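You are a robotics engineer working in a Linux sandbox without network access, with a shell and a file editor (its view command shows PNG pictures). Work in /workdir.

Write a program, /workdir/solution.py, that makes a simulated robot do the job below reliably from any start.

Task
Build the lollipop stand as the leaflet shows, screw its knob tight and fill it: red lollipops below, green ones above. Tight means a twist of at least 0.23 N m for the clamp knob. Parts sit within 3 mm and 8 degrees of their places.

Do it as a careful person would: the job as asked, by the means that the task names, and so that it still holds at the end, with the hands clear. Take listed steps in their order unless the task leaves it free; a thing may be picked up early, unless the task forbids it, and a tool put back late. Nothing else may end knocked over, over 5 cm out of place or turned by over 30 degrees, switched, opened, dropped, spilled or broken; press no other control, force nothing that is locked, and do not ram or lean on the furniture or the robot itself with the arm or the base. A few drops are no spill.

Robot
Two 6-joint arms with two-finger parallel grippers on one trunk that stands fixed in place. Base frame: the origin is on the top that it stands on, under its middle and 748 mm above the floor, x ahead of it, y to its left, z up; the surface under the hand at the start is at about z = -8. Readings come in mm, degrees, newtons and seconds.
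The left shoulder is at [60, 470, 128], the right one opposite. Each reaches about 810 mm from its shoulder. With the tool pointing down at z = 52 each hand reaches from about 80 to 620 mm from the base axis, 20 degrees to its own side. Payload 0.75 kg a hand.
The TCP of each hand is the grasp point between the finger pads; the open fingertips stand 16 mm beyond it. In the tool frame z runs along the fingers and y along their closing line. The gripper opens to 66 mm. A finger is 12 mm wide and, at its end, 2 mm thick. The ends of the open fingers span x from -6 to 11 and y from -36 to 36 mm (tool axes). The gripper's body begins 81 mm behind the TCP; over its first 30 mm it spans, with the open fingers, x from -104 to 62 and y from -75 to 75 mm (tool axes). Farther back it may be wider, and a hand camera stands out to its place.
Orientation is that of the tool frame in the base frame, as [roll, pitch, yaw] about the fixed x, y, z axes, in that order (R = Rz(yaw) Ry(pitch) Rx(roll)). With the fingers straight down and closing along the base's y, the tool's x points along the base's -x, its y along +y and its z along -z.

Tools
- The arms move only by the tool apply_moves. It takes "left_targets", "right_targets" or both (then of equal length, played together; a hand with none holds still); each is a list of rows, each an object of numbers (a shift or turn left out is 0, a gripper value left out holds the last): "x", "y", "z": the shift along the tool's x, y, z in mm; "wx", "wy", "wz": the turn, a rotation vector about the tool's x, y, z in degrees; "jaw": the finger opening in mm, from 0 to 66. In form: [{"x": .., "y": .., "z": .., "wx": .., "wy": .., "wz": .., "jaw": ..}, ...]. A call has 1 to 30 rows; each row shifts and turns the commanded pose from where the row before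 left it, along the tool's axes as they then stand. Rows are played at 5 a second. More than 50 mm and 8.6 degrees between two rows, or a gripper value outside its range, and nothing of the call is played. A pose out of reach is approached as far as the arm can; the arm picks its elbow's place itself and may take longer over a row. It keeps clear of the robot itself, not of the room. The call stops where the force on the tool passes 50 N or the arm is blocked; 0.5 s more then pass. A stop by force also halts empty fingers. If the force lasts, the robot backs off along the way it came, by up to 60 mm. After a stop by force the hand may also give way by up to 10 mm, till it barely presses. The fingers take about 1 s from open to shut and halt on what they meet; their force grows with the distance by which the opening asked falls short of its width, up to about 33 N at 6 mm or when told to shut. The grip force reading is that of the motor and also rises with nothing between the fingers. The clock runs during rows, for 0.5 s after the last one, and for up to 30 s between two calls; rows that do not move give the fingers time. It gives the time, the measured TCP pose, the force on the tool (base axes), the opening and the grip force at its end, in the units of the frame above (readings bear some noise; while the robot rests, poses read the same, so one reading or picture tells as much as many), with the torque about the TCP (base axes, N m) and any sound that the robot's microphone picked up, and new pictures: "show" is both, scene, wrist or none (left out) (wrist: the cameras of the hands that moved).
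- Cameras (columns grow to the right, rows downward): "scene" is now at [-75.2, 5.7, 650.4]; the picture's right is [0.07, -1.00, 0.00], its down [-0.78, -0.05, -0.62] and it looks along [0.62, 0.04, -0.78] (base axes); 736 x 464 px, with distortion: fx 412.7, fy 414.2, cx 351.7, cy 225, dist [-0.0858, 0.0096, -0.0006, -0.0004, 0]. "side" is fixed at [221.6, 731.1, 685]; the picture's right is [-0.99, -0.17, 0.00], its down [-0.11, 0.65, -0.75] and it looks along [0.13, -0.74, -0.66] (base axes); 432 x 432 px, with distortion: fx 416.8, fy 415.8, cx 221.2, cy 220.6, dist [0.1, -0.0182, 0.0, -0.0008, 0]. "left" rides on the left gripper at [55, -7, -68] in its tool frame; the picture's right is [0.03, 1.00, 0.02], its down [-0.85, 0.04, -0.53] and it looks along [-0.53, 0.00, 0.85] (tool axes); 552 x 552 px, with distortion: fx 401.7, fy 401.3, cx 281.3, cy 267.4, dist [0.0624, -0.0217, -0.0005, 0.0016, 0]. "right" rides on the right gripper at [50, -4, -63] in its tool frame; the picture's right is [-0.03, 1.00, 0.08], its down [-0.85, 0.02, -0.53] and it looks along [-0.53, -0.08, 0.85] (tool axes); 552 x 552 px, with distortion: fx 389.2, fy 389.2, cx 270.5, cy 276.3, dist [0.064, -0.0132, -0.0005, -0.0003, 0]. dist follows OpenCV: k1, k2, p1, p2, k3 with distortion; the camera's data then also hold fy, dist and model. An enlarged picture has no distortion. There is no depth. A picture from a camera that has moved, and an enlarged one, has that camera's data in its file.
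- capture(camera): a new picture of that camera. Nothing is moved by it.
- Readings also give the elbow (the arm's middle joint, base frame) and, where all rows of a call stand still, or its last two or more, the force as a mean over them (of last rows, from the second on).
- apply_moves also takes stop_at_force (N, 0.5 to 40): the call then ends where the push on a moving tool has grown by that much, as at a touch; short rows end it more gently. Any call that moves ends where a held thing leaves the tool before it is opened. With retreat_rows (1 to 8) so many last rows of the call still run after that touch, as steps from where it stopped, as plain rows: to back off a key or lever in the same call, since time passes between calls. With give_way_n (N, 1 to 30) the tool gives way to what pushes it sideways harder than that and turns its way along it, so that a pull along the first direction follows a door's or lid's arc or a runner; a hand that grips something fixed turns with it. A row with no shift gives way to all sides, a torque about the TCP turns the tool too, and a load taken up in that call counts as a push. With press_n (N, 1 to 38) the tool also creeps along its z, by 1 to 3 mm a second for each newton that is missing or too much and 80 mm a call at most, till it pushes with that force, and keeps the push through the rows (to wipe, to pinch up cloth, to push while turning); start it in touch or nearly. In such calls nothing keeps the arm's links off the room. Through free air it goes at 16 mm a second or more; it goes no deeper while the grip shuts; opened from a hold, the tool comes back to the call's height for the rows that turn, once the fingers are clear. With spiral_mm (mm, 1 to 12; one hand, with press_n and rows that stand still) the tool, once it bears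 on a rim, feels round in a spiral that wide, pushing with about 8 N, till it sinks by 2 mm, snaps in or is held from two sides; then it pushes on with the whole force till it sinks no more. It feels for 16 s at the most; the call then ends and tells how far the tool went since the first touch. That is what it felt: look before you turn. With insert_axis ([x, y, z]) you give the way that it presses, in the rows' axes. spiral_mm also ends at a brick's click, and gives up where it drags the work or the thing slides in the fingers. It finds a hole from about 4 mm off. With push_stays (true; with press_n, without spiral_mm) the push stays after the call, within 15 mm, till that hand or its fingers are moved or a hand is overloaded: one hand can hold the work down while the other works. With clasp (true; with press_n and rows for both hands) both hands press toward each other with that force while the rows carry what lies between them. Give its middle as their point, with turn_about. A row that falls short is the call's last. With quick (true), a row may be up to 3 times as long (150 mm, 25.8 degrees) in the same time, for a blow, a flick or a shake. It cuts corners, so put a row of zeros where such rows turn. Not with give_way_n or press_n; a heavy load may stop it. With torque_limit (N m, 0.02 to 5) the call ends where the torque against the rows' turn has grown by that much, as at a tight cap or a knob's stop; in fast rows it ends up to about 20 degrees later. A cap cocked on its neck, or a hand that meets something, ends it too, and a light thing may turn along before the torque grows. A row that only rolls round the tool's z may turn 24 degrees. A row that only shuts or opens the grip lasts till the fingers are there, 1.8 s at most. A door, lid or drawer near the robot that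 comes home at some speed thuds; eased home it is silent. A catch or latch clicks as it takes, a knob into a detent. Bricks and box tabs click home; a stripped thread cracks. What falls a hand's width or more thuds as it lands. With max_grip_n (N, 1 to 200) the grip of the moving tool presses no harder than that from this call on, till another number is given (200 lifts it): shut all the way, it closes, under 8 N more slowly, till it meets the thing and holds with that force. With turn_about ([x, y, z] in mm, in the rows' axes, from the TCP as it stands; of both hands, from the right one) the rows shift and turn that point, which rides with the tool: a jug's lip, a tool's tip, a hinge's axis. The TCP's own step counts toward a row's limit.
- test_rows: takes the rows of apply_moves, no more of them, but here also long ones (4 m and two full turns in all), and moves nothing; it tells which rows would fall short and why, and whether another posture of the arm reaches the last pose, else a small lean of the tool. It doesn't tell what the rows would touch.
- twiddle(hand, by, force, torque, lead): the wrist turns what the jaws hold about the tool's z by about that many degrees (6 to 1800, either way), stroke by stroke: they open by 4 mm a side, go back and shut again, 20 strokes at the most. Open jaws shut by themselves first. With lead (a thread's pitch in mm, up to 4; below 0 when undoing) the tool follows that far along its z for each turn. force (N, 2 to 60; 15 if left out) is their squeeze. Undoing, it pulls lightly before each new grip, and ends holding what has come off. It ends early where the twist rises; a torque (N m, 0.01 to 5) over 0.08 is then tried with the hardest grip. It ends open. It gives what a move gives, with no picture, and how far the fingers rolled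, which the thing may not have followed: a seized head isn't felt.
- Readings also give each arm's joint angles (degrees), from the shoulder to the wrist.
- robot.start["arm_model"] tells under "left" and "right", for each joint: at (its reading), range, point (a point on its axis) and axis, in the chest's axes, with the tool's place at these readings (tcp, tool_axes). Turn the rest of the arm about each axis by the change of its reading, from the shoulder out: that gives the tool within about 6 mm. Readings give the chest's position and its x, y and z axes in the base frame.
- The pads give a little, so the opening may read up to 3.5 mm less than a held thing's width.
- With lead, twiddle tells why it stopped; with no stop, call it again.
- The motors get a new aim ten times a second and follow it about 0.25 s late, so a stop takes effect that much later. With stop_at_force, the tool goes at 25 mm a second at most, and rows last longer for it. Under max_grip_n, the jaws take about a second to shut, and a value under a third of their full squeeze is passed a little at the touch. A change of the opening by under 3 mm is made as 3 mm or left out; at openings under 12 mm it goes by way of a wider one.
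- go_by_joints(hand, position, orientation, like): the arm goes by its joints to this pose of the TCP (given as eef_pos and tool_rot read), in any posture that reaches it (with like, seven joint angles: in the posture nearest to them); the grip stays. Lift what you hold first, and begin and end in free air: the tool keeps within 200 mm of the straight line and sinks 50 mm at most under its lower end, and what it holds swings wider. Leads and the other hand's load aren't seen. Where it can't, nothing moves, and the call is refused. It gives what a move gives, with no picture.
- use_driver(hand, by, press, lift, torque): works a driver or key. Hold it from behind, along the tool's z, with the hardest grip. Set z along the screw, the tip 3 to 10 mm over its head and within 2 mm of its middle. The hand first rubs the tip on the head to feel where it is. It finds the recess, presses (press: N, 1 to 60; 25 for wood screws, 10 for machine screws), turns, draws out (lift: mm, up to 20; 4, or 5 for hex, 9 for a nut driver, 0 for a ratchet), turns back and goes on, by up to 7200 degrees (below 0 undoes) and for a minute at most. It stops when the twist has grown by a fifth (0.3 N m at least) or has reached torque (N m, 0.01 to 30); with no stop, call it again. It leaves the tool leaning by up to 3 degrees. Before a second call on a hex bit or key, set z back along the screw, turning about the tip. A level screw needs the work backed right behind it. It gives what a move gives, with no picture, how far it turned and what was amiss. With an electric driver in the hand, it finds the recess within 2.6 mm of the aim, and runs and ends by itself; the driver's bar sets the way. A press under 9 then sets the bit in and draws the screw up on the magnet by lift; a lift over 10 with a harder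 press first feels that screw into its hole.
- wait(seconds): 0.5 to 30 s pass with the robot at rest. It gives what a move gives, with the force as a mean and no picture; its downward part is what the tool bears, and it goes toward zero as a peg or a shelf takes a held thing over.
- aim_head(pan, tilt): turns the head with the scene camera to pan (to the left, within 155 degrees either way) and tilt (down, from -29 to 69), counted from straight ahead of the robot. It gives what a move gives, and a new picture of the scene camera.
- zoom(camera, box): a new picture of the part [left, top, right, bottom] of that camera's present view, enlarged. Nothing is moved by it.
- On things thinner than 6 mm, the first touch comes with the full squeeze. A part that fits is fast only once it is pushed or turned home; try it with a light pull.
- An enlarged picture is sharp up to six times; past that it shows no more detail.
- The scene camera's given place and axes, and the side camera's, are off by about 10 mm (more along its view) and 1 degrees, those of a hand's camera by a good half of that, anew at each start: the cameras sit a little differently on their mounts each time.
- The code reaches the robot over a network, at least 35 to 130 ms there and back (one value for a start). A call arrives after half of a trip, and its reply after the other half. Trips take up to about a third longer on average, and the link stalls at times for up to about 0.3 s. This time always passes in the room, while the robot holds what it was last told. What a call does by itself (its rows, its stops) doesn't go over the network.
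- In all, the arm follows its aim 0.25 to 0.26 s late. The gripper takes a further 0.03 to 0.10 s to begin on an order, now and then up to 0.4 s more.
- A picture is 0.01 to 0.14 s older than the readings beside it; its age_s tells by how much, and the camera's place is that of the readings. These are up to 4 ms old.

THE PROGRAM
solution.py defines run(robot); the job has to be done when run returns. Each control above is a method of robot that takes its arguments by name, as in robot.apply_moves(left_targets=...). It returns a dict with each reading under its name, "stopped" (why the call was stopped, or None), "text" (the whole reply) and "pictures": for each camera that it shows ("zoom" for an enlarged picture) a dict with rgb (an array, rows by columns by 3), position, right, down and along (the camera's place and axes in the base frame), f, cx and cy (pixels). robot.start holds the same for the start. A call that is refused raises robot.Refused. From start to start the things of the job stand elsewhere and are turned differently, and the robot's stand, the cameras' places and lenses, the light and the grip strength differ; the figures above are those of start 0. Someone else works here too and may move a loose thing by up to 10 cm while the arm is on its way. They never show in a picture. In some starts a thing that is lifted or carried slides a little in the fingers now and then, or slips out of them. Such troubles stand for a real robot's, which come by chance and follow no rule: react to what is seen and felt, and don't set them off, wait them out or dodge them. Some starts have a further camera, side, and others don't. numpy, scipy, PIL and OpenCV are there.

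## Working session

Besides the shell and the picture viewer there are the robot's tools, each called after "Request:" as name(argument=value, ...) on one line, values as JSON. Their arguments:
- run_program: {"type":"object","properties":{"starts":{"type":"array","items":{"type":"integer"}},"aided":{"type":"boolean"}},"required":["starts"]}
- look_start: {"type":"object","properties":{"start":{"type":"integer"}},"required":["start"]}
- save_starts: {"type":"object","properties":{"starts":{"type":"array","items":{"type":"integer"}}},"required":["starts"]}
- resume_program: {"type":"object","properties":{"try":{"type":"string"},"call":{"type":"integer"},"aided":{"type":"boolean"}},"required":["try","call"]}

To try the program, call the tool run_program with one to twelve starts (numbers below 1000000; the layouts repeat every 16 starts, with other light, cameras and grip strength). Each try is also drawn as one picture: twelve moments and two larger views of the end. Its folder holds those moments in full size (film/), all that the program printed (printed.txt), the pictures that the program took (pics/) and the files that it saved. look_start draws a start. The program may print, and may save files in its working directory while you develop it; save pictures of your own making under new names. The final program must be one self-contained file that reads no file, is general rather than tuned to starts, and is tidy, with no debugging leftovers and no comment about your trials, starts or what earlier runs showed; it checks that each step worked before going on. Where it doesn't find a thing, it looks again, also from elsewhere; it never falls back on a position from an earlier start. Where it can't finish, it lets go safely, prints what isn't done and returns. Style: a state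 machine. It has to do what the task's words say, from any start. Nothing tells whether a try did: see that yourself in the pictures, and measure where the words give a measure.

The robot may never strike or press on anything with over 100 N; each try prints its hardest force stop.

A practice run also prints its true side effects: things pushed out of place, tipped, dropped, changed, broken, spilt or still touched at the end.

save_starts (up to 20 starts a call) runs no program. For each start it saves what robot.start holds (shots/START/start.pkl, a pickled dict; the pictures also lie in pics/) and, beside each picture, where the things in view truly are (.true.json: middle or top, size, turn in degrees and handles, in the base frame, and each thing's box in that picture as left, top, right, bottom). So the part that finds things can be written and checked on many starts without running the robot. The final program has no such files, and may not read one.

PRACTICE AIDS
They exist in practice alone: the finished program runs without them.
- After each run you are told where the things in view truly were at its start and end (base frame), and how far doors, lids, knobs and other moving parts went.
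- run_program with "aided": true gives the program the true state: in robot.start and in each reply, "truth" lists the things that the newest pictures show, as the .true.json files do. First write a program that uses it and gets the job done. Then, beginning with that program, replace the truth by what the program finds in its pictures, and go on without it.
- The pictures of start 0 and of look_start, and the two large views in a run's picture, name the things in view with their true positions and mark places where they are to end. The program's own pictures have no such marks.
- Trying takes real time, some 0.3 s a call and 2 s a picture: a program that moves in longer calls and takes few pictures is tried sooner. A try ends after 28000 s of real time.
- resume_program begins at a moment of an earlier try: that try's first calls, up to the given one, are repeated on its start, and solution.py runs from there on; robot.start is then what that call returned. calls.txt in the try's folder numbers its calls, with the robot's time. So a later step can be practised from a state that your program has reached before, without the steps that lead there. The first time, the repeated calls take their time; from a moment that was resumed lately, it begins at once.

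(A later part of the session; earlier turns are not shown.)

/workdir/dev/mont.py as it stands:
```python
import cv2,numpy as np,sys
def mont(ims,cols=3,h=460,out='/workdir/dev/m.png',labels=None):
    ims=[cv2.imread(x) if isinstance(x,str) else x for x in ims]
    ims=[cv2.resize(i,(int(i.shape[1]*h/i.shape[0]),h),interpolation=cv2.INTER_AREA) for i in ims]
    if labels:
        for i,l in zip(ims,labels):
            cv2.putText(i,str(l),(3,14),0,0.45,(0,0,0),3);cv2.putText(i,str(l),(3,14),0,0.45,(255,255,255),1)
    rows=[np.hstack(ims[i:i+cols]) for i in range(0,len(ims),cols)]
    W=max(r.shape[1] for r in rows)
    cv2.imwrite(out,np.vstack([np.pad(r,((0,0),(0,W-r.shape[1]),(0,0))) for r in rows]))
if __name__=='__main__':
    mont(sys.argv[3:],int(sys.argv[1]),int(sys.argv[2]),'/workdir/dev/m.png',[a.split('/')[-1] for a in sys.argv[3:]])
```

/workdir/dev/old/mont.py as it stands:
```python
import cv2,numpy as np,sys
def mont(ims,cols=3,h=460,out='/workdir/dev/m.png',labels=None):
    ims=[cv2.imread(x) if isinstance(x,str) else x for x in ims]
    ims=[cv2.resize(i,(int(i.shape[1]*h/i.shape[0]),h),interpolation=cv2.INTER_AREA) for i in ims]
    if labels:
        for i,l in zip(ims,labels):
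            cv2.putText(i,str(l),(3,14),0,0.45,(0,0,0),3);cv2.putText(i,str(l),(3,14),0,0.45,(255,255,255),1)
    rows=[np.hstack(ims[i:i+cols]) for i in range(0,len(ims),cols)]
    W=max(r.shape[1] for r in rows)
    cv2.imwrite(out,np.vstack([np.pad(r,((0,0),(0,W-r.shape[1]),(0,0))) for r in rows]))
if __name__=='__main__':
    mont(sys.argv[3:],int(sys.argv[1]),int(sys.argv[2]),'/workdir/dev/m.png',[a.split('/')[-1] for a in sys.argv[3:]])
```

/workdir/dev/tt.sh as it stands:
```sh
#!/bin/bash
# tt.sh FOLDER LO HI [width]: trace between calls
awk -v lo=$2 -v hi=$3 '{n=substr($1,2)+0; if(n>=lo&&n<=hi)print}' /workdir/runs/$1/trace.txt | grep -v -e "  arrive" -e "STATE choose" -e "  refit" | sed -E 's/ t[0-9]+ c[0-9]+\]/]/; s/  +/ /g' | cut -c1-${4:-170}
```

```bash
cd /workdir/dev; ./tt.sh 018_start1 828 1050 130 | grep -v -e "] view" -e "] stand" -e "STATE" | head -40; ls ../runs/018_start1/dbg | tail -12 | tr '\n' ' '; python mont.py 2 330 $(ls ../runs/018_start1/dbg/* | awk -F/ '{n=substr($NF,1,4)+0; if(n>830)print}' | head -8)
```

```text
[837] find green [412.67 224.47 4.92] [ 0.61 -0.76 -0.24] 0.61
[840] inspect green [411.41 226.57 5.44] [-1.27 2.1 0.52] [ 0.02 -0.46 -0.89] 55.09 -26.69 0.00
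[846] find red [-425.65 -51.27 4.8 ] [-0.93 -0.32 0.19] 0.36
[847] find red [-176.28 -55.17 4.96] [ 0.73 0.67 -0.13] 0.37
[848] find red [341.4 80.41 4.77] [ 0.85 -0.49 -0.19] 0.26
[855] find red [493.03 -45.94 4.73] [ 0.94 0.05 -0.33] 0.40
[856] find red [498.05 122.78 4.8 ] [-0.98 -0.08 0.15] 0.46
[857] find green [459.19 246.4 5.07] [ 0.99 -0.04 0.13] 0.53
[861] inspect green [434.37 233.92 31.04] [-24.82 -12.49 25.97] [ 0.91 -0.12 0.39] 16.05 -6.85 0.40
[861] plan green takes 5 direct 0.05 tried 0 ('left', (0.05), array([434., 234., 31.]), array([-0.51, -0.21, -0.83])) ('left', 0.0
[865] pre-grasp [1.08 0.71 0. ] 0.13
[865] SETBACK the green is no longer where it was
[873] find red [ -95.18 -187.83 4.85] [-0.54 -0.76 -0.37] 0.25
[881] find red [-110.13 164.56 4.71] [-0.98 0.01 0.19] 0.33
[882] find red [-116.83 -85.37 4.92] [-0.64 -0.59 -0.49] 0.30
[883] find red [333.12 70.1 4.84] [-0.68 0.19 -0.7 ] 0.28
[899] find green [422.6 278.81 4.73] [0.91 0.4 0.13] 0.43
[903] inspect green [398.94 264.56 36.98] [-23.66 -14.25 32.25] [-0.85 0.01 0.53] 134.18 157.18 0.00
[911] find green [403.81 240.43 4.87] [-0.53 -0.12 -0.84] 0.38
[914] inspect green [405.56 237.85 4.6 ] [ 1.75 -2.58 -0.27] [-0.56 -0.59 -0.58] 31.01 -68.07 0.00
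[957] SETBACK no green is to be found
[962] find green [429.03 243.97 4.93] [ 0.99 -0.01 0.14] 0.63
[963] find green [588.38 422.35 4.7 ] [-0.99 0.04 0.13] 0.62
[966] inspect green [429.49 244.47 4.45] [ 0.47 0.5 -0.47] [ 0.99 -0.01 0.16] 1.33 -0.72 0.62
[972] inspect green [543.78 394.93 46.89] [-44.6 -27.42 42.19] [-0.01 0.64 -0.77] 93.53 37.81 0.46
[978] find green [404.81 221.29 5.01] [ 0.76 -0.65 0.06] 0.47
[981] inspect green [404.78 221.08 5.25] [-0.03 -0.22 0.24] [-0.53 -0.68 -0.5 ] 89.48 -71.43 0.00
[989] find green [424.51 222.26 4.92] [ 0.94 -0.28 0.18] 0.52
[992] inspect green [424.99 223.35 4.02] [ 0.48 1.1 -0.9 ] [ 0.94 -0.32 0.13] 3.78 -15.34 0.44
[992] plan green takes 0 direct inf tried 0
[992] SETBACK no hand can take the green where it lies
[998] inspect green [425.52 226.22 1.59] [ 0.53 2.86 -2.43] [ 0.95 -0.28 0.11] 2.71 -13.35 0.51
[998] plan green takes 0 direct inf tried 0
[998] SETBACK no hand can take the green where it lies
[1006] inspect green [424.74 226.26 1.09] [-0.78 0.04 -0.5 ] [-0.37 -0.86 -0.36] 98.53 -71.43 0.00
[1012] find red [ -14.62 -246.41 24.76] [0.96 0.17 0.21] 0.26
[1019] find red [526.37 131.01 4.68] [ 0.81 0.4 -0.43] 0.31
[1020] find red [518.04 -31.15 4.54] [ 0.62 -0.76 -0.2 ] 0.37
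[1050] SETBACK no green is to be found
0743_pregrasp.jpg 0770_inspect.jpg 0774_pregrasp.jpg 0790_measured.jpg 0819_measured.jpg 0827_measured.jpg 0861_inspect.jpg 0865_pregrasp.jpg 0966_inspect.jpg 0972_inspect.jpg 0992_inspect.jpg 0998_inspect.jpg 
```

View /workdir/dev/m.png

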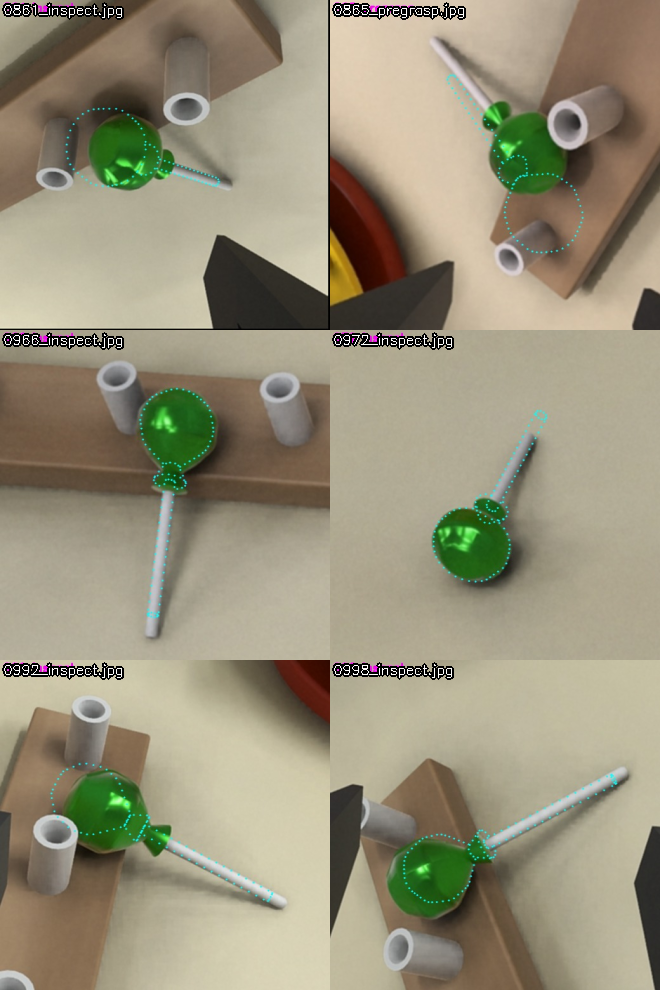

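```bash
cd /workdir/dev; wc -l src/*; cat src/00_head.py src/10_geometry.py src/20_shapes.py
```

```text
   29 src/00_head.py
  191 src/10_geometry.py
   92 src/20_shapes.py
  234 src/30_arm.py
  120 src/40_pictures.py
  129 src/45_fit.py
  154 src/50_rig.py
  133 src/60_calibration.py
  368 src/70_survey.py
  183 src/80_planner.py
  413 src/90_job.py
 2046 total
"""Builds the lollipop stand, screws its knob tight and fills it with lollipops.

The robot first calibrates its joints and cameras on the lollipop heads.  It then keeps a
model of the table, in which every thing is a few convex solids.  The same solids are fitted
to the pictures, tell what hides what, and keep the arms clear.  The class Job at the end of
the file is the state machine.  Lengths are in mm, angles in radians, poses 4 x 4 matrices.
"""
import copy
import functools
import itertools
import math
from collections import Counter, namedtuple

import cv2
import numpy as np
from numpy.linalg import inv, norm
from scipy.optimize import nnls
from scipy.spatial import ConvexHull
from scipy.spatial.transform import Rotation

DEG = math.pi / 180
X, Y, Z = np.eye(3)
RANDOM = np.random.default_rng(0)


class Setback(Exception):
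    """A step did not work."""


# ---------------------------------------------------------------------------- geometry

def unit(vectors):
    return vectors / (norm(vectors, axis=-1, keepdims=True) + 1e-12)


def angle(a, b):
    return np.arccos(np.clip((unit(a) * unit(b)).sum(-1), -1, 1))


def shift(vector):
    pose = np.eye(4)
    pose[:3, 3] = vector
    return pose


def turn(vector):
    pose = np.eye(4)
    pose[:3, :3] = cv2.Rodrigues(np.array(vector, float))[0]
    return pose


def turn_of(pose):
    return Rotation.from_matrix(pose[:3, :3]).as_rotvec()


def put(pose, points):
    return points @ pose[:3, :3].T + pose[:3, 3]


def nudged(pose, step):
    """The pose shifted by step[:3] and turned on the spot by step[3:6], in the base's axes."""
    return shift(pose[:3, 3] + step[:3]) @ turn(step[3:6]) @ shift(-pose[:3, 3]) @ pose


def pointing(place, axis):
    """A pose at the place with its z along the axis and its y level."""
    return shift(place) @ turn(Z * math.atan2(axis[1], axis[0])) @ turn(Y * angle(axis, Z))


def swung(pose, axis):
    """The pose with its z brought along the axis by the least turn."""
    return nudged(pose, np.r_[0, 0, 0, unit(np.cross(pose[:3, 2], axis)) * angle(pose[:3, 2], axis)])


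def best_step(score, spread, rounds=7, count=300):
    """Cross-entropy search round zero.  score(steps, blur) is sharp when blur reaches 0."""
    mean, root = np.zeros(len(spread)), np.eye(len(spread))
    for blur in np.linspace(1, 0, rounds):
        steps = mean + RANDOM.normal(size=(count, len(spread))) @ root.T
        steps[0] = mean
        best = steps[np.argsort(-score(steps * spread, blur))[:count // 12]]
        mean = best.mean(0)
        root = np.linalg.cholesky(np.cov(best.T) + 0.15 * root @ root.T)
    return mean * spread


class Solid:
    """A convex piece.  One with a colour is looked for in pictures; margin is kept free."""

    def __init__(self, corners, colour=None, margin=0.0):
        hull = ConvexHull(corners)
        self.corners, self.colour, self.margin = hull.points[hull.vertices], colour, margin
        self.faces = np.unique(hull.equations.round(5), axis=0)
        self.middle = self.corners.mean(0)
        self.radius = norm(self.corners - self.middle, axis=1).max()
        marks = []
        for face, side in itertools.product(range(len(hull.simplices) if colour else 0), range(3)):
            other = hull.neighbors[face, side]
            normals = hull.equations[[face, other], :3]
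            if other > face and normals[0] @ normals[1] < 0.99999:
                a, b = hull.points[np.delete(hull.simplices[face], side)]
                count = math.ceil(norm(b - a) / max(3, self.radius / 15))
                marks += [[a + (b - a) * (k + 0.5) / count, (b - a) / count, *normals]
                          for k in range(count)]
        self.marks = np.array(marks)

    def outline(self, eye):
        """Points on the edges that show from the eye, with outward normals across the view."""
        points, runs, one, other = self.marks.transpose(1, 0, 2)
        sight = unit(eye - points)
        facing = [(sight * normals).sum(1) > 0 for normals in (one, other)]
        sharp = (one * other).sum(1) < 0.5
        normals = np.cross(runs, sight)
        keep = (facing[0] != facing[1]) | (facing[0] & sharp)
        keep &= norm(normals, axis=1) > 0.25 * norm(runs, axis=1)
        normals *= np.sign((normals * (points - self.middle)).sum(1, keepdims=True))
        return points[keep], unit(normals[keep]), (facing[0] != facing[1])[keep]

    def hides(self, eye, points, slack):
        """Which of the points lie behind or in the solid, grown by the slack."""
        height = self.faces[:, :3] @ eye + self.faces[:, 3] - slack
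        rate = (points - eye) @ self.faces[:, :3].T + 1e-12
        meets = -height / rate
        enters = np.where(rate < 0, meets, 0).max(1, initial=0)
        return enters < np.where(rate > 0, meets, 1).min(1, initial=1)


def box(x, y, z, colour=None, margin=0.0):
    return Solid(list(itertools.product(x, y, z)), colour, margin)


def lathe(profile, sides, colour=None, at=(0, 0), margin=0.0):
    """A solid of revolution from (radius, height) pairs; four sides make it square."""
    angles = (np.arange(sides) + 0.5) * 2 * math.pi / sides
    return Solid([(at[0] + r * math.cos(a), at[1] + r * math.sin(a), z)
                  for r, z in profile for a in angles], colour, margin)


class Body:
    """Solids that move as one, at a pose and enlarged by a scale."""

    def __init__(self, kind, pose, scale=1.0):
        self.kind, self.pose, self.scale, self.solids = kind, pose, scale, SHAPES[kind]

    @property
    def place(self):
        return self.pose[:3, 3]

    @property
    def axis(self):
        return self.pose[:3, 2]

    def at(self, pose, growth=1.0):
        twin = copy.copy(self)
        twin.pose, twin.scale = pose, self.scale * growth
        return twin

    def outward(self, points):
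        return put(self.pose, np.asarray(points) * self.scale)

    def inward(self, points):
        return (points - self.place) @ self.pose[:3, :3] / self.scale


def joined(bodies):
    """One body made of all, in the frame of the first."""
    whole = copy.copy(bodies[0])
    whole.solids = [Solid(whole.inward(body.outward(solid.corners)), solid.colour)
                    for body in bodies for solid in body.solids]
    return whole


class Crowd:
    """Bodies frozen where they are, or swept along a vector, for tests of distance and sight."""

    def __init__(self, bodies, sweep=None):
        self.pieces = [(body, solid) for body in bodies for solid in body.solids
                       if solid.colour != "hole"]
        self.corners = [body.outward(solid.corners) for body, solid in self.pieces]
        if sweep is not None:
            self.corners = [np.vstack([corners, corners + sweep]) for corners in self.corners]
        self.margins = np.array([solid.margin for _, solid in self.pieces])
        self.low = np.array([corners.min(0) for corners in self.corners]).reshape(-1, 3)
        self.high = np.array([corners.max(0) for corners in self.corners]).reshape(-1, 3)

    def gap(self, other, enough):
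        """The least distance to the other crowd less the margins, up to enough."""
        margins = self.margins[:, None] + other.margins
        apart = np.maximum(self.low[:, None] - other.high, other.low - self.high[:, None])
        bounds = norm(np.maximum(apart, 0), axis=2) - margins
        for i, j in zip(*np.nonzero(bounds < enough)):
            if bounds[i, j] < enough:
                enough = min(enough, distance(self.corners[i], other.corners[j]) - margins[i, j])
                if enough < -3:
                    break
        return enough

    def hides(self, eye, points, slack=-0.3):
        """Which of the points the eye cannot see."""
        hidden = np.zeros(len(points), bool)
        if not len(points):
            return hidden
        aim = points.mean(0) - eye
        middles = (self.low + self.high) / 2 - eye
        off = norm(middles - np.clip(middles @ aim / (aim @ aim), 0, 1)[:, None] * aim, axis=1)
        reach = norm(points - eye - aim, axis=1).max() + norm(self.high - self.low, axis=1) / 2
        for i in np.nonzero(off < reach + slack)[0]:
            body, solid = self.pieces[i]
            hidden |= solid.hides(body.inward(eye), body.inward(points), slack)
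        return hidden


def distance(one, other):
    """The distance between the convex hulls of two sets of corners."""
    system = np.zeros((5, len(one) + len(other)))
    system[:3] = np.vstack([one - one[0], one[0] - other]).T
    system[3, :len(one)] = system[4, len(one):] = 1e4
    return nnls(system, np.array([0, 0, 0, 1e4, 1e4]), maxiter=1000)[1]


# ------------------------------------------------------------------------------ shapes

HEAD = 12.0             # radius of a lollipop's head
STICK = 69.5            # from the middle of the head to the end of the stick
DISC = 4.3              # thickness of a tier's disc
HUB = 26.8              # height of a tier's hub, and of the knob
SOCKET = 25.5           # height of a socket's mouth over the tier's underside
COLLAR = 38.6           # height of the foot's collar, on which the large tier rests
SLEEVE = 40.6           # height of the sleeve
THREAD = 6.5            # how far the knob is screwed down
POST = 148.0            # height of the foot with its post and stud
SOCKETS = {"large tier": [63.4 * unit(x * X + y * Y) for x in (-1, 1) for y in (-1, 1)],
           "small tier": [35.4 * way for way in (X, Y, -X, -Y)]}
STACK = {"large tier": COLLAR, "sleeve": COLLAR + HUB, "small tier": COLLAR + HUB + SLEEVE,
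         "knob": COLLAR + 2 * HUB + SLEEVE}
BEARERS = {"red": "large tier", "green": "small tier"}


def hole(radius, height, sides, at=(0, 0)):
    """The dark mouth of a hole, which shows in pictures but takes up no room."""
    return lathe([(radius, height - 0.05), (radius, height + 0.05)], sides, "hole", at)


def tier_shape(kind, radius, colour):
    solids = [lathe([(radius, 0), (radius, DISC)], 48, colour),
              lathe([(15.1, DISC), (15.1, HUB)], 24, colour), hole(8.5, HUB, 4), hole(8.5, 0, 4)]
    for place in SOCKETS[kind]:
        solids += [lathe([(6.2, DISC), (6.2, SOCKET)], 14, colour, place),
                   hole(4.3, SOCKET, 10, place)]
    return solids


def lollipop_shape(colour):
    return [lathe([(4.7, 11.4), (10, 7), (HEAD, 0), (10.5, -6.2), (2.3, -15)], 14, colour),
            lathe([(2.3, -15), (5.4, -21)], 8, colour),
            lathe([(1.7, -STICK), (1.7, -21)], 10, "white")]


def head_shape(colour):
    arc = np.arange(12, 180, 26) * DEG
    return [lathe(1.02 * HEAD * np.c_[np.sin(arc), np.cos(arc)], 14, colour)]


def finger_shape(side):
    def section(z, xs, ys):
        return [(x, side * y, z) for x in xs for y in ys]
    knuckle = section(-25, (-23, 16), (2.5, 22))
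    return [Solid(section(16, (-4.5, 6.5), (0, 2)) + knuckle, margin=0.8),
            Solid(knuckle + section(-50, (-31, 26), (4, 29)) + section(-72, (-25, 20), (6, 29)),
                  margin=1.5)]


SHAPES = {
    "foot": [lathe([(61.5, 0), (61.5, 9.5), (12.8, 21.5)], 48, "red"),
             lathe([(12.8, 21.5), (12.8, COLLAR)], 20, "red"),
             lathe([(8.1, COLLAR), (8.1, 126), (4.6, 130.5)], 4, "metal"),
             lathe([(3.7, 130.5), (3.7, POST - 1)], 10, "metal")],
    "large tier": tier_shape("large tier", 75.0, "yellow"),
    "small tier": tier_shape("small tier", 45.0, "blue"),
    "sleeve": [lathe([(13.5, 0), (13.5, SLEEVE)], 24, "white"),
               hole(8.8, 0, 16), hole(8.8, SLEEVE, 16)],
    "knob": [lathe([(14.8, 0), (14.8, 21.7), (11.8, HUB)], 24, "black"), hole(4.2, 0, 10)],
    "red": lollipop_shape("red"),
    "green": lollipop_shape("green"),
    "red head": head_shape("red"),
    "green head": head_shape("green"),
    "holder": [box((-101, 101), (-21, 21), (0, 13), "wood")]
    + [lathe([(6.6, 13), (6.6, 35.7)], 12, "white", (x, 0)) for x in (-81, -27, 27, 81)],
    "leaflet": [Solid([(x, y, z) for y in (-210, 210) for x, z in ((0, 0), (96, 265), (193, 0))],
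                      "white", margin=2)],
    "table": [box((-300, 1000), (-900, 900), (-50, 0))],
    "headroom": [box((-300, 1000), (-900, 900), (0, 190)), box((450, 1000), (-900, 900), (0, 350))],
    "room": [lathe([(56, -10), (56, 20)], 16),
             Solid([(x - z / 5, y, z) for x in (-32, 32) for y in (-32, 32) for z in (0, 600)], margin=5),
             box((-200, -60), (-60, 60), (640, 760), margin=50),
             box((790, 900), (-900, 900), (0, 900)), box((-300, 900), (680, 900), (0, 900)),
             box((-300, 900), (-900, -680), (0, 900))],
    "mount": [box((-200, 108), (-115, 115), (-128, -108)),
              lathe([(75, -128), (75, -50), (55, 20)], 12, margin=3)],
    "upper arm": [box((-25, 25), (-50, 50), (0, 320), margin=10),
                  box((0, 85), (-50, 50), (275, 325), margin=10)],
    "forearm": [box((-28, 28), (-50, 50), (-25, 200), margin=10),
                lathe([(45, 200), (45, 320)], 8, margin=10)],
    "hand": [box((-35, 27), (-77, 77), (-100, -69), margin=3),
             box((-42, 35), (-35, 35), (-225, -100), margin=5),
             box((-118, -40), (-25, 38), (-140, -92), margin=4)],
    "camera": [box((-14, 14), (-14, 14), (-28, 0), margin=3)],
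    "left finger": finger_shape(1),
    "right finger": finger_shape(-1),
}
```

```bash
cd /workdir/dev; cat src/30_arm.py src/40_pictures.py
```

```text
# -------------------------------------------------------------------------------- arms

UPPER_ARM = np.array([59.55, 0, 300])
FOREARM, HAND = 300.0, 199.7
LOWEST = np.array([-120, -95, 20, -170, 14, -170]) * DEG
HIGHEST = np.array([120, 66, 170, 170, 122, 170]) * DEG
PARKED = np.array([0, -25, 90, 0, 100, 0]) * DEG
SAG = np.array([0, 0.145, 0.11, 0.53, 0.16, 1.0]) * DEG     # for each N m of weight
DRAG = np.array([0, 0.085, 0.062, 0.05, 0.06, 0]) * DEG     # by friction, for each N m
PLAY = 0.14 * DEG                                           # by friction, with no weight
FAST, SLOW, GENTLE = 36.0, 9.0, 3.0                         # mm a row


class Arm:
    """One arm.  Its joint angles and poses are the true ones, as far as calibration knows."""

    def __init__(self, robot, side):
        self.robot, self.side = robot, side
        self.nominal = shift([60, 470 if side == "left" else -470, 127.9])
        self.shoulder = self.nominal    # the readings keep to the nominal one
        self.signs = np.array([-1, 1, 1, -1, 1, -1]) if side == "left" else np.ones(6)
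        self.error = np.zeros(6)        # true joint angles less those read
        self.trim = np.zeros(6)         # what the motors have lately fallen short by
        self.command = None             # the pose the motors aim at, where that is known
        self.load = self.hold = None    # the body in the fingers, and its pose in the tool frame
        self.note(robot.start)
        self.lens = Picture(robot.start["pictures"][side])
        self.camera = inv(self.tool) @ self.lens.pose

    def note(self, reply):
        pose = shift(reply[self.side + "_eef_pos"])
        pose[:3, :3] = Rotation.from_euler("xyz", reply[self.side + "_tool_rot"], True).as_matrix()
        self.read = np.delete(reply[self.side + "_joint angles"], 2) * self.signs * DEG
        finer = self.solve(self.shoulder @ inv(self.nominal) @ pose)
        if finer is not None and abs(finer - self.read).max() < DEG:
            self.read = finer
        self.opening = reply[self.side + "_grip_width"]
        self.reply = reply

    @property
    def joints(self):
        return self.read + self.error

    @property
    def tool(self):
        return self.tool_at(self.joints)

    def frames(self, joints):
        """The pose of the link behind each joint."""
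        frames, pose = [], self.shoulder
        steps = (0, 0, UPPER_ARM, FOREARM * Z, 0, 0)
        for step, axis, value in zip(steps, (Z, Y, Y, Z, Y, Z), joints):
            link = turn(axis * value)
            link[:3, 3] = step
            pose = pose @ link
            frames.append(pose)
        return frames

    def tool_at(self, joints):
        return self.frames(joints)[5] @ shift(HAND * Z)

    def solve(self, pose):
        pose = inv(self.shoulder) @ pose
        wrist = pose[:3, 3] - HAND * pose[:3, 2]
        upper, crook = norm(UPPER_ARM), math.atan2(UPPER_ARM[0], UPPER_ARM[2])
        cosine = (wrist @ wrist - upper ** 2 - FOREARM ** 2) / (2 * upper * FOREARM)
        if abs(cosine) > 1:
            return None
        waist, bend = math.atan2(wrist[1], wrist[0]), math.acos(cosine)
        lean = (math.atan2(math.hypot(wrist[0], wrist[1]), wrist[2])
                - math.atan2(FOREARM * math.sin(bend), upper + FOREARM * cosine))
        rest = turn(-Y * (lean + bend)) @ turn(-Z * waist) @ pose
        return np.array([waist, lean - crook, bend + crook, math.atan2(rest[1, 2], rest[0, 2]),
                         math.atan2(math.hypot(rest[0, 2], rest[1, 2]), rest[2, 2]),
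                         math.atan2(rest[2, 1], -rest[2, 0])])

    def leeway(self, joints):
        """How far the nearest joint limit is."""
        return min((joints - self.error - LOWEST).min(), (HIGHEST - joints + self.error).min())

    def reach(self, pose, leeway=0.0):
        """The joint angles for a tool pose, or None."""
        joints = self.solve(pose)
        return None if joints is None or self.leeway(joints) < leeway else joints

    def bodies(self, joints=None, opening=None):
        """The hand, its fingers and camera, the forearm and the upper arm."""
        frames = self.frames(self.joints if joints is None else joints)
        tool = frames[5] @ shift(HAND * Z)
        half = Y * (self.opening if opening is None else opening) / 2
        return [Body("left finger", tool @ shift(half)), Body("right finger", tool @ shift(-half)),
                Body("hand", tool), Body("camera", tool @ self.camera),
                Body("forearm", frames[2]), Body("upper arm", frames[1])]

    def carried(self, joints=None):
        """The load as a list of bodies."""
        tool = self.tool if joints is None else self.tool_at(joints)
        return [self.load.at(tool @ self.hold)] if self.load else []

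    def weight(self, joints):
        """The torque of the arm's own weight at each joint, in N m."""
        frames = self.frames(joints)
        masses = ((1, 0.79, (22, 0, 207)), (2, 0.32, (0, 0, 106)), (3, 0.41, (0, 0, -49)),
                  (4, 0.115, (0, 0, 47)), (5, 0.84, (-17, 0, 102)))
        torques = []
        for joint, (frame, axis) in enumerate(zip(frames, (2, 1, 1, 2, 1, 2))):
            lever = sum(mass * (put(frames[link], np.array(middle)) - frame[:3, 3])
                        for link, mass, middle in masses if link >= joint)
            torques.append(9.81e-3 * (frame[1, axis] * lever[0] - frame[0, axis] * lever[1]))
        return np.array(torques)

    def play(self, rows, **options):
        """Plays rows.  After a stop it is no longer known where the motors aim."""
        for first in range(0, len(rows), 30):
            targets = {self.side + "_targets": rows[first:first + 30]}
            self.note(self.robot.apply_moves(**targets, **options))
            if self.reply["stopped"] or "out of reach" in self.reply["text"]:
                self.command = None
                why = self.reply["stopped"] or "a pose is out of its reach"
                raise Setback(f"the {self.side} arm stopped: {why}")

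    def allows(self, path):
        """Whether the robot's own check lets the arm go through the joint angles."""
        lengths = np.cumsum([0, *norm(np.diff(path, axis=0), axis=1)])
        stations = np.array([np.interp(np.linspace(0, lengths[-1], 30), lengths, column)
                             for column in np.transpose(path)]).T
        poses = [self.command] + [self.tool_at(self.aim(joints, 0)) for joints in stations]
        reply = self.robot.test_rows(**{self.side + "_targets": rows_through(poses)})
        return "fall short" not in reply["text"]

    def anchor(self):
        """In free air: makes the motors aim at a known pose, where the arm is."""
        self.trim = np.zeros(6)
        aim = self.tool_at(self.aim(self.joints, 0))
        pose = self.nominal @ inv(self.shoulder) @ aim
        turns = Rotation.from_matrix(pose[:3, :3]).as_euler("xyz", True)
        self.note(self.robot.go_by_joints(
            hand=self.side, position=pose[:3, 3].tolist(), orientation=turns.tolist(),
            like=np.insert(self.read * self.signs / DEG, 2, 0).tolist()))
        self.command = aim

    def follow(self, path, speed, **options):
        """Goes through the joint angles, leading each joint by its sag and its friction."""
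        dense = np.vstack([np.linspace(a, b, math.ceil(abs(b - a).max() / (3 * DEG)), False)
                           for a, b in zip(path, path[1:])] + [path[-1]])
        poses = [self.tool_at(joints) for joints in dense]
        lengths = [max(norm(b[:3, 3] - a[:3, 3]), 230 * norm(b[:3, :3] - a[:3, :3]), 250 * swing)
                   for a, b, swing in zip(poses, poses[1:], abs(np.diff(dense, axis=0)).max(1))]
        lengths = np.cumsum([0] + lengths)
        count = math.ceil(lengths[-1] / speed) + 2
        strides = np.cumsum([min(k + 1, count - k, 3) for k in range(count)])
        stations = np.array([np.interp(strides / strides[-1] * lengths[-1], lengths, column)
                             for column in dense.T]).T
        ways = np.clip(np.diff(stations, axis=0, prepend=dense[:1]) / (0.01 * DEG), -1, 1)
        known = self.command is not None
        aim = self.command if known else self.tool_at(self.aim(self.joints, 0))
        rows = []
        for joints, way in zip(stations, ways):
            goal = self.tool_at(self.aim(joints, way))
            rows += rows_between(aim, goal)
            aim = goal
        self.play(rows + [{"x": 0}], **options)
        self.command = aim if known else None

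    def aim(self, joints, way):
        """What the motors must aim at for the joints to get there, each going its way."""
        weight = self.weight(joints)
        return joints - self.error + self.trim - SAG * weight + (PLAY + DRAG * abs(weight)) * way

    def line(self, start, goal, leeway=-3 * DEG):
        """Joint angles along the straight way between two tool poses, or None."""
        step = np.r_[goal[:3, 3] - start[:3, 3], turn_of(goal @ inv(start))]
        count = math.ceil(max(norm(step[:3]) / 8, norm(step[3:]) / (4 * DEG), 1))
        path = [self.reach(nudged(start, step * k / count), leeway) for k in range(count + 1)]
        if any(joints is None for joints in path) or abs(np.diff(path, axis=0)).max() > 25 * DEG:
            return None
        return path

    def slide(self, goal, speed=SLOW, **options):
        """Goes straight to a tool pose."""
        path = self.line(self.tool, goal)
        if path is None:
            raise Setback(f"the {self.side} arm cannot go straight there")
        self.follow(path, speed, **options)
        return path[-1]

    def settle(self, goal, speed=SLOW):
        """Goes straight to a tool pose in free air, and learns what it falls short by."""
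        wanted = self.slide(goal, speed)
        self.trim = np.clip(self.trim + 0.7 * (wanted - self.joints), -1.5 * DEG, 1.5 * DEG)

    def arrive(self, goal, back, tolerance):
        """Comes to a tool pose from the way back, and again till it meets it."""
        self.settle(shift(10 * back) @ goal)
        for again in (True, True, True, False):
            self.settle(goal, GENTLE)
            miss = self.tool[:3, 3] - goal[:3, 3]
            trace("  arrive", miss, turn_of(self.tool @ inv(goal)) / DEG)  # DEV
            if norm(miss - 0.5 * (miss @ back) * back) < tolerance or not again:
                return
            self.slide(shift(8 * back) @ goal)

    def grip(self, opening, **options):
        self.play([{"jaw": float(np.clip(opening, 0, 66))}], **options)

    def holds(self, width):
        return width - 5 < self.opening < width + 2.5

    def press(self, force, turns, **options):
        """Rolls by those degrees, row by row, while it presses.  Tells whether it got through."""
        self.command = None
        rows = {self.side + "_targets": [{"wz": degrees} for degrees in turns]}
        self.note(self.robot.apply_moves(**rows, press_n=force, **options))
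        return not self.reply["stopped"]

    @property
    def twist(self):
        """The torque against a roll to the right, with the wrist's own friction, in N m."""
        return -self.tool_at(self.read)[:3, 2] @ self.reply[self.side + "_ft_torque"]


def rows_between(start, goal):
    """The fewest rows that lead from one commanded pose to the next."""
    step = np.r_[goal[:3, 3] - start[:3, 3], turn_of(goal @ inv(start))]
    count = math.ceil(max(norm(step[:3]) / 48, norm(step[3:]) / (8.4 * DEG), 1))
    return rows_through([nudged(start, step * k / count) for k in range(count + 1)])


def rows_through(poses):
    moves = [inv(a) @ b for a, b in zip(poses, poses[1:])]
    return [dict(zip(("x", "y", "z", "wx", "wy", "wz"),
                     np.r_[move[:3, 3], turn_of(move) / DEG].tolist())) for move in moves]


# ---------------------------------------------------------------------------- pictures

# hue and its tolerance in degrees, least and most saturation
COLOURS = {"red": (-2, 22, 0.5, 1), "green": (120, 45, 0.42, 1), "blue": (215, 30, 0.45, 1),
           "yellow": (48, 15, 0.6, 1), "wood": (31, 18, 0.2, 0.7), "white": (0, 180, 0, 0.35),
           "metal": (0, 180, 0, 0.6)}


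def is_colour(rgb, colour):
    """Which pixels of an image have the colour."""
    hue, tolerance, least, most = COLOURS[colour]
    hsv = cv2.cvtColor(rgb.astype(np.float32) + 3, cv2.COLOR_RGB2HSV)
    return ((abs((hsv[..., 0] - hue + 180) % 360 - 180) <= tolerance)
            & (hsv[..., 1] >= least) & (hsv[..., 1] <= most))


class Picture:
    """An image with its camera's lens and pose."""

    def __init__(self, data, pose=None, screens=(), arm=None):
        self.rgb = cv2.GaussianBlur(np.ascontiguousarray(data["rgb"]), (0, 0), 0.7)
        self.size = np.array(self.rgb.shape[1::-1])
        self.focal = np.array([data["f"], data.get("fy", data["f"])])
        self.centre = np.array([data["cx"], data["cy"]]) - 0.5
        self.bend = np.array(data.get("dist", np.zeros(5)), float)
        self.screens = Crowd(screens)   # the robot's bodies as they stood in the view
        if pose is None:
            pose = shift(data["position"])
            axes = np.array([data["right"], data["down"], data["along"]]).T
            pose[:3, :3] = Rotation.from_matrix(axes).as_matrix()
        self.pose, self.arm = pose, arm

    @property
    def eye(self):
        return self.pose[:3, 3]

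    def distorted(self, flat):
        x, y = flat[..., :1], flat[..., 1:]
        k1, k2, p1, p2, k3 = self.bend
        r = np.minimum(x * x + y * y, 3)
        return (flat * (1 + r * (k1 + r * (k2 + r * k3)) + 2 * (p1 * y + p2 * x))
                + r * np.array([p2, p1]))

    def pixels(self, points, pose=None):
        local = put(inv(self.pose if pose is None else pose), points)
        flat = np.clip(local[..., :2] / np.maximum(local[..., 2:], 1e-3), -4, 4)
        return self.distorted(flat) * self.focal + self.centre

    def bearings(self, pixels):
        """Unit vectors through the pixels, in the camera's axes."""
        bent = (np.asarray(pixels, float) - self.centre) / self.focal
        flat = bent.copy()
        for _ in range(12):
            flat += bent - self.distorted(flat)
        return unit(np.concatenate([flat, np.ones_like(flat[..., :1])], -1))

    def on_level(self, bearings, height):
        """Where the bearings meet the level plane at that height."""
        rays = bearings @ self.pose[:3, :3].T
        return self.eye + rays * (height - self.eye[2]) / np.minimum(rays[..., 2:], -1e-3)

    def covers(self, points, border=2, pose=None):
        pixels = self.pixels(points, pose)
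        return ((pixels >= border) & (pixels <= self.size - 1 - border)).all(-1)

    def shows(self, points, around):
        """Which of the points are in the picture, hidden neither by the robot nor by the crowd."""
        return (self.covers(points) & ~self.screens.hides(self.eye, points, 2)
                & ~around.hides(self.eye, points))

    def colours(self, points):
        """The colours that show at a two-dimensional array of points."""
        return cv2.remap(self.rgb, self.pixels(points).astype(np.float32), None, cv2.INTER_LINEAR,
                         borderMode=cv2.BORDER_REPLICATE).astype(np.float32)


def find_heads(picture, colour, height, tolerance=0.25):
    """Bearings of the round patches that are as large as a lollipop's head at that height."""
    mask = is_colour(picture.rgb, colour).astype(np.uint8)
    found = []
    for contour in cv2.findContours(mask, cv2.RETR_EXTERNAL, cv2.CHAIN_APPROX_NONE)[0]:
        pixels = contour[:, 0]
        rim = picture.bearings(pixels[((pixels > 0) & (pixels < picture.size - 1)).all(1)])
        while len(rim) >= 14:
            circle = best_circle(picture, rim, height, tolerance)
            if circle is None:
                break
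            middle, on_it = circle
            inside = picture.pixels(unit(rim[on_it] * 3 + middle), np.eye(4)).round().astype(int)
            inside = np.clip(inside, 0, picture.size - 1)
            if mask[inside[:, 1], inside[:, 0]].mean() > 0.7:
                found.append(middle)
            rim = rim[~on_it]
    return found


def best_circle(picture, rim, height, tolerance):
    """The middle of the head-sized circle that most of the rim's bearings lie on, and which do."""
    pixel = rim[:, 2].mean() ** 1.5 / picture.focal[0]
    wanted = HEAD / norm(picture.on_level(unit(rim.mean(0)), height) - picture.eye)
    stride = min(len(rim) / 3, 1.6 * wanted / pixel)
    picks = RANDOM.uniform(0, len(rim), 150) + stride * RANDOM.uniform(0.6, 1.2, (3, 150)).cumsum(0)
    a, b, c = rim[picks.astype(int) % len(rim)]
    middles = unit(np.cross(b - a, c - a))
    middles *= np.sign(middles[:, 2:])
    radii = angle(middles, a)
    slack = max(0.7 * pixel, 0.06 * wanted)
    votes = abs(np.arccos(np.clip(middles @ rim.T, -1, 1)) - radii[:, None]) < slack
    votes[abs((radii + pixel / 2) / wanted - 1) > tolerance] = False
    on_it = votes[votes.sum(1).argmax()]
    for _ in range(3):
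        if on_it.sum() < 12:
            return None
        middle = unit(np.linalg.lstsq(rim[on_it], np.ones(on_it.sum()), rcond=None)[0])
        radius = angle(rim[on_it], middle).mean()
        on_it = abs(angle(rim, middle) - radius) < 1.4 * slack
    fits = abs((radius + pixel / 2) / wanted - 1) < tolerance
    return (middle, on_it) if fits and on_it.sum() * pixel > 2.7 * radius else None
```

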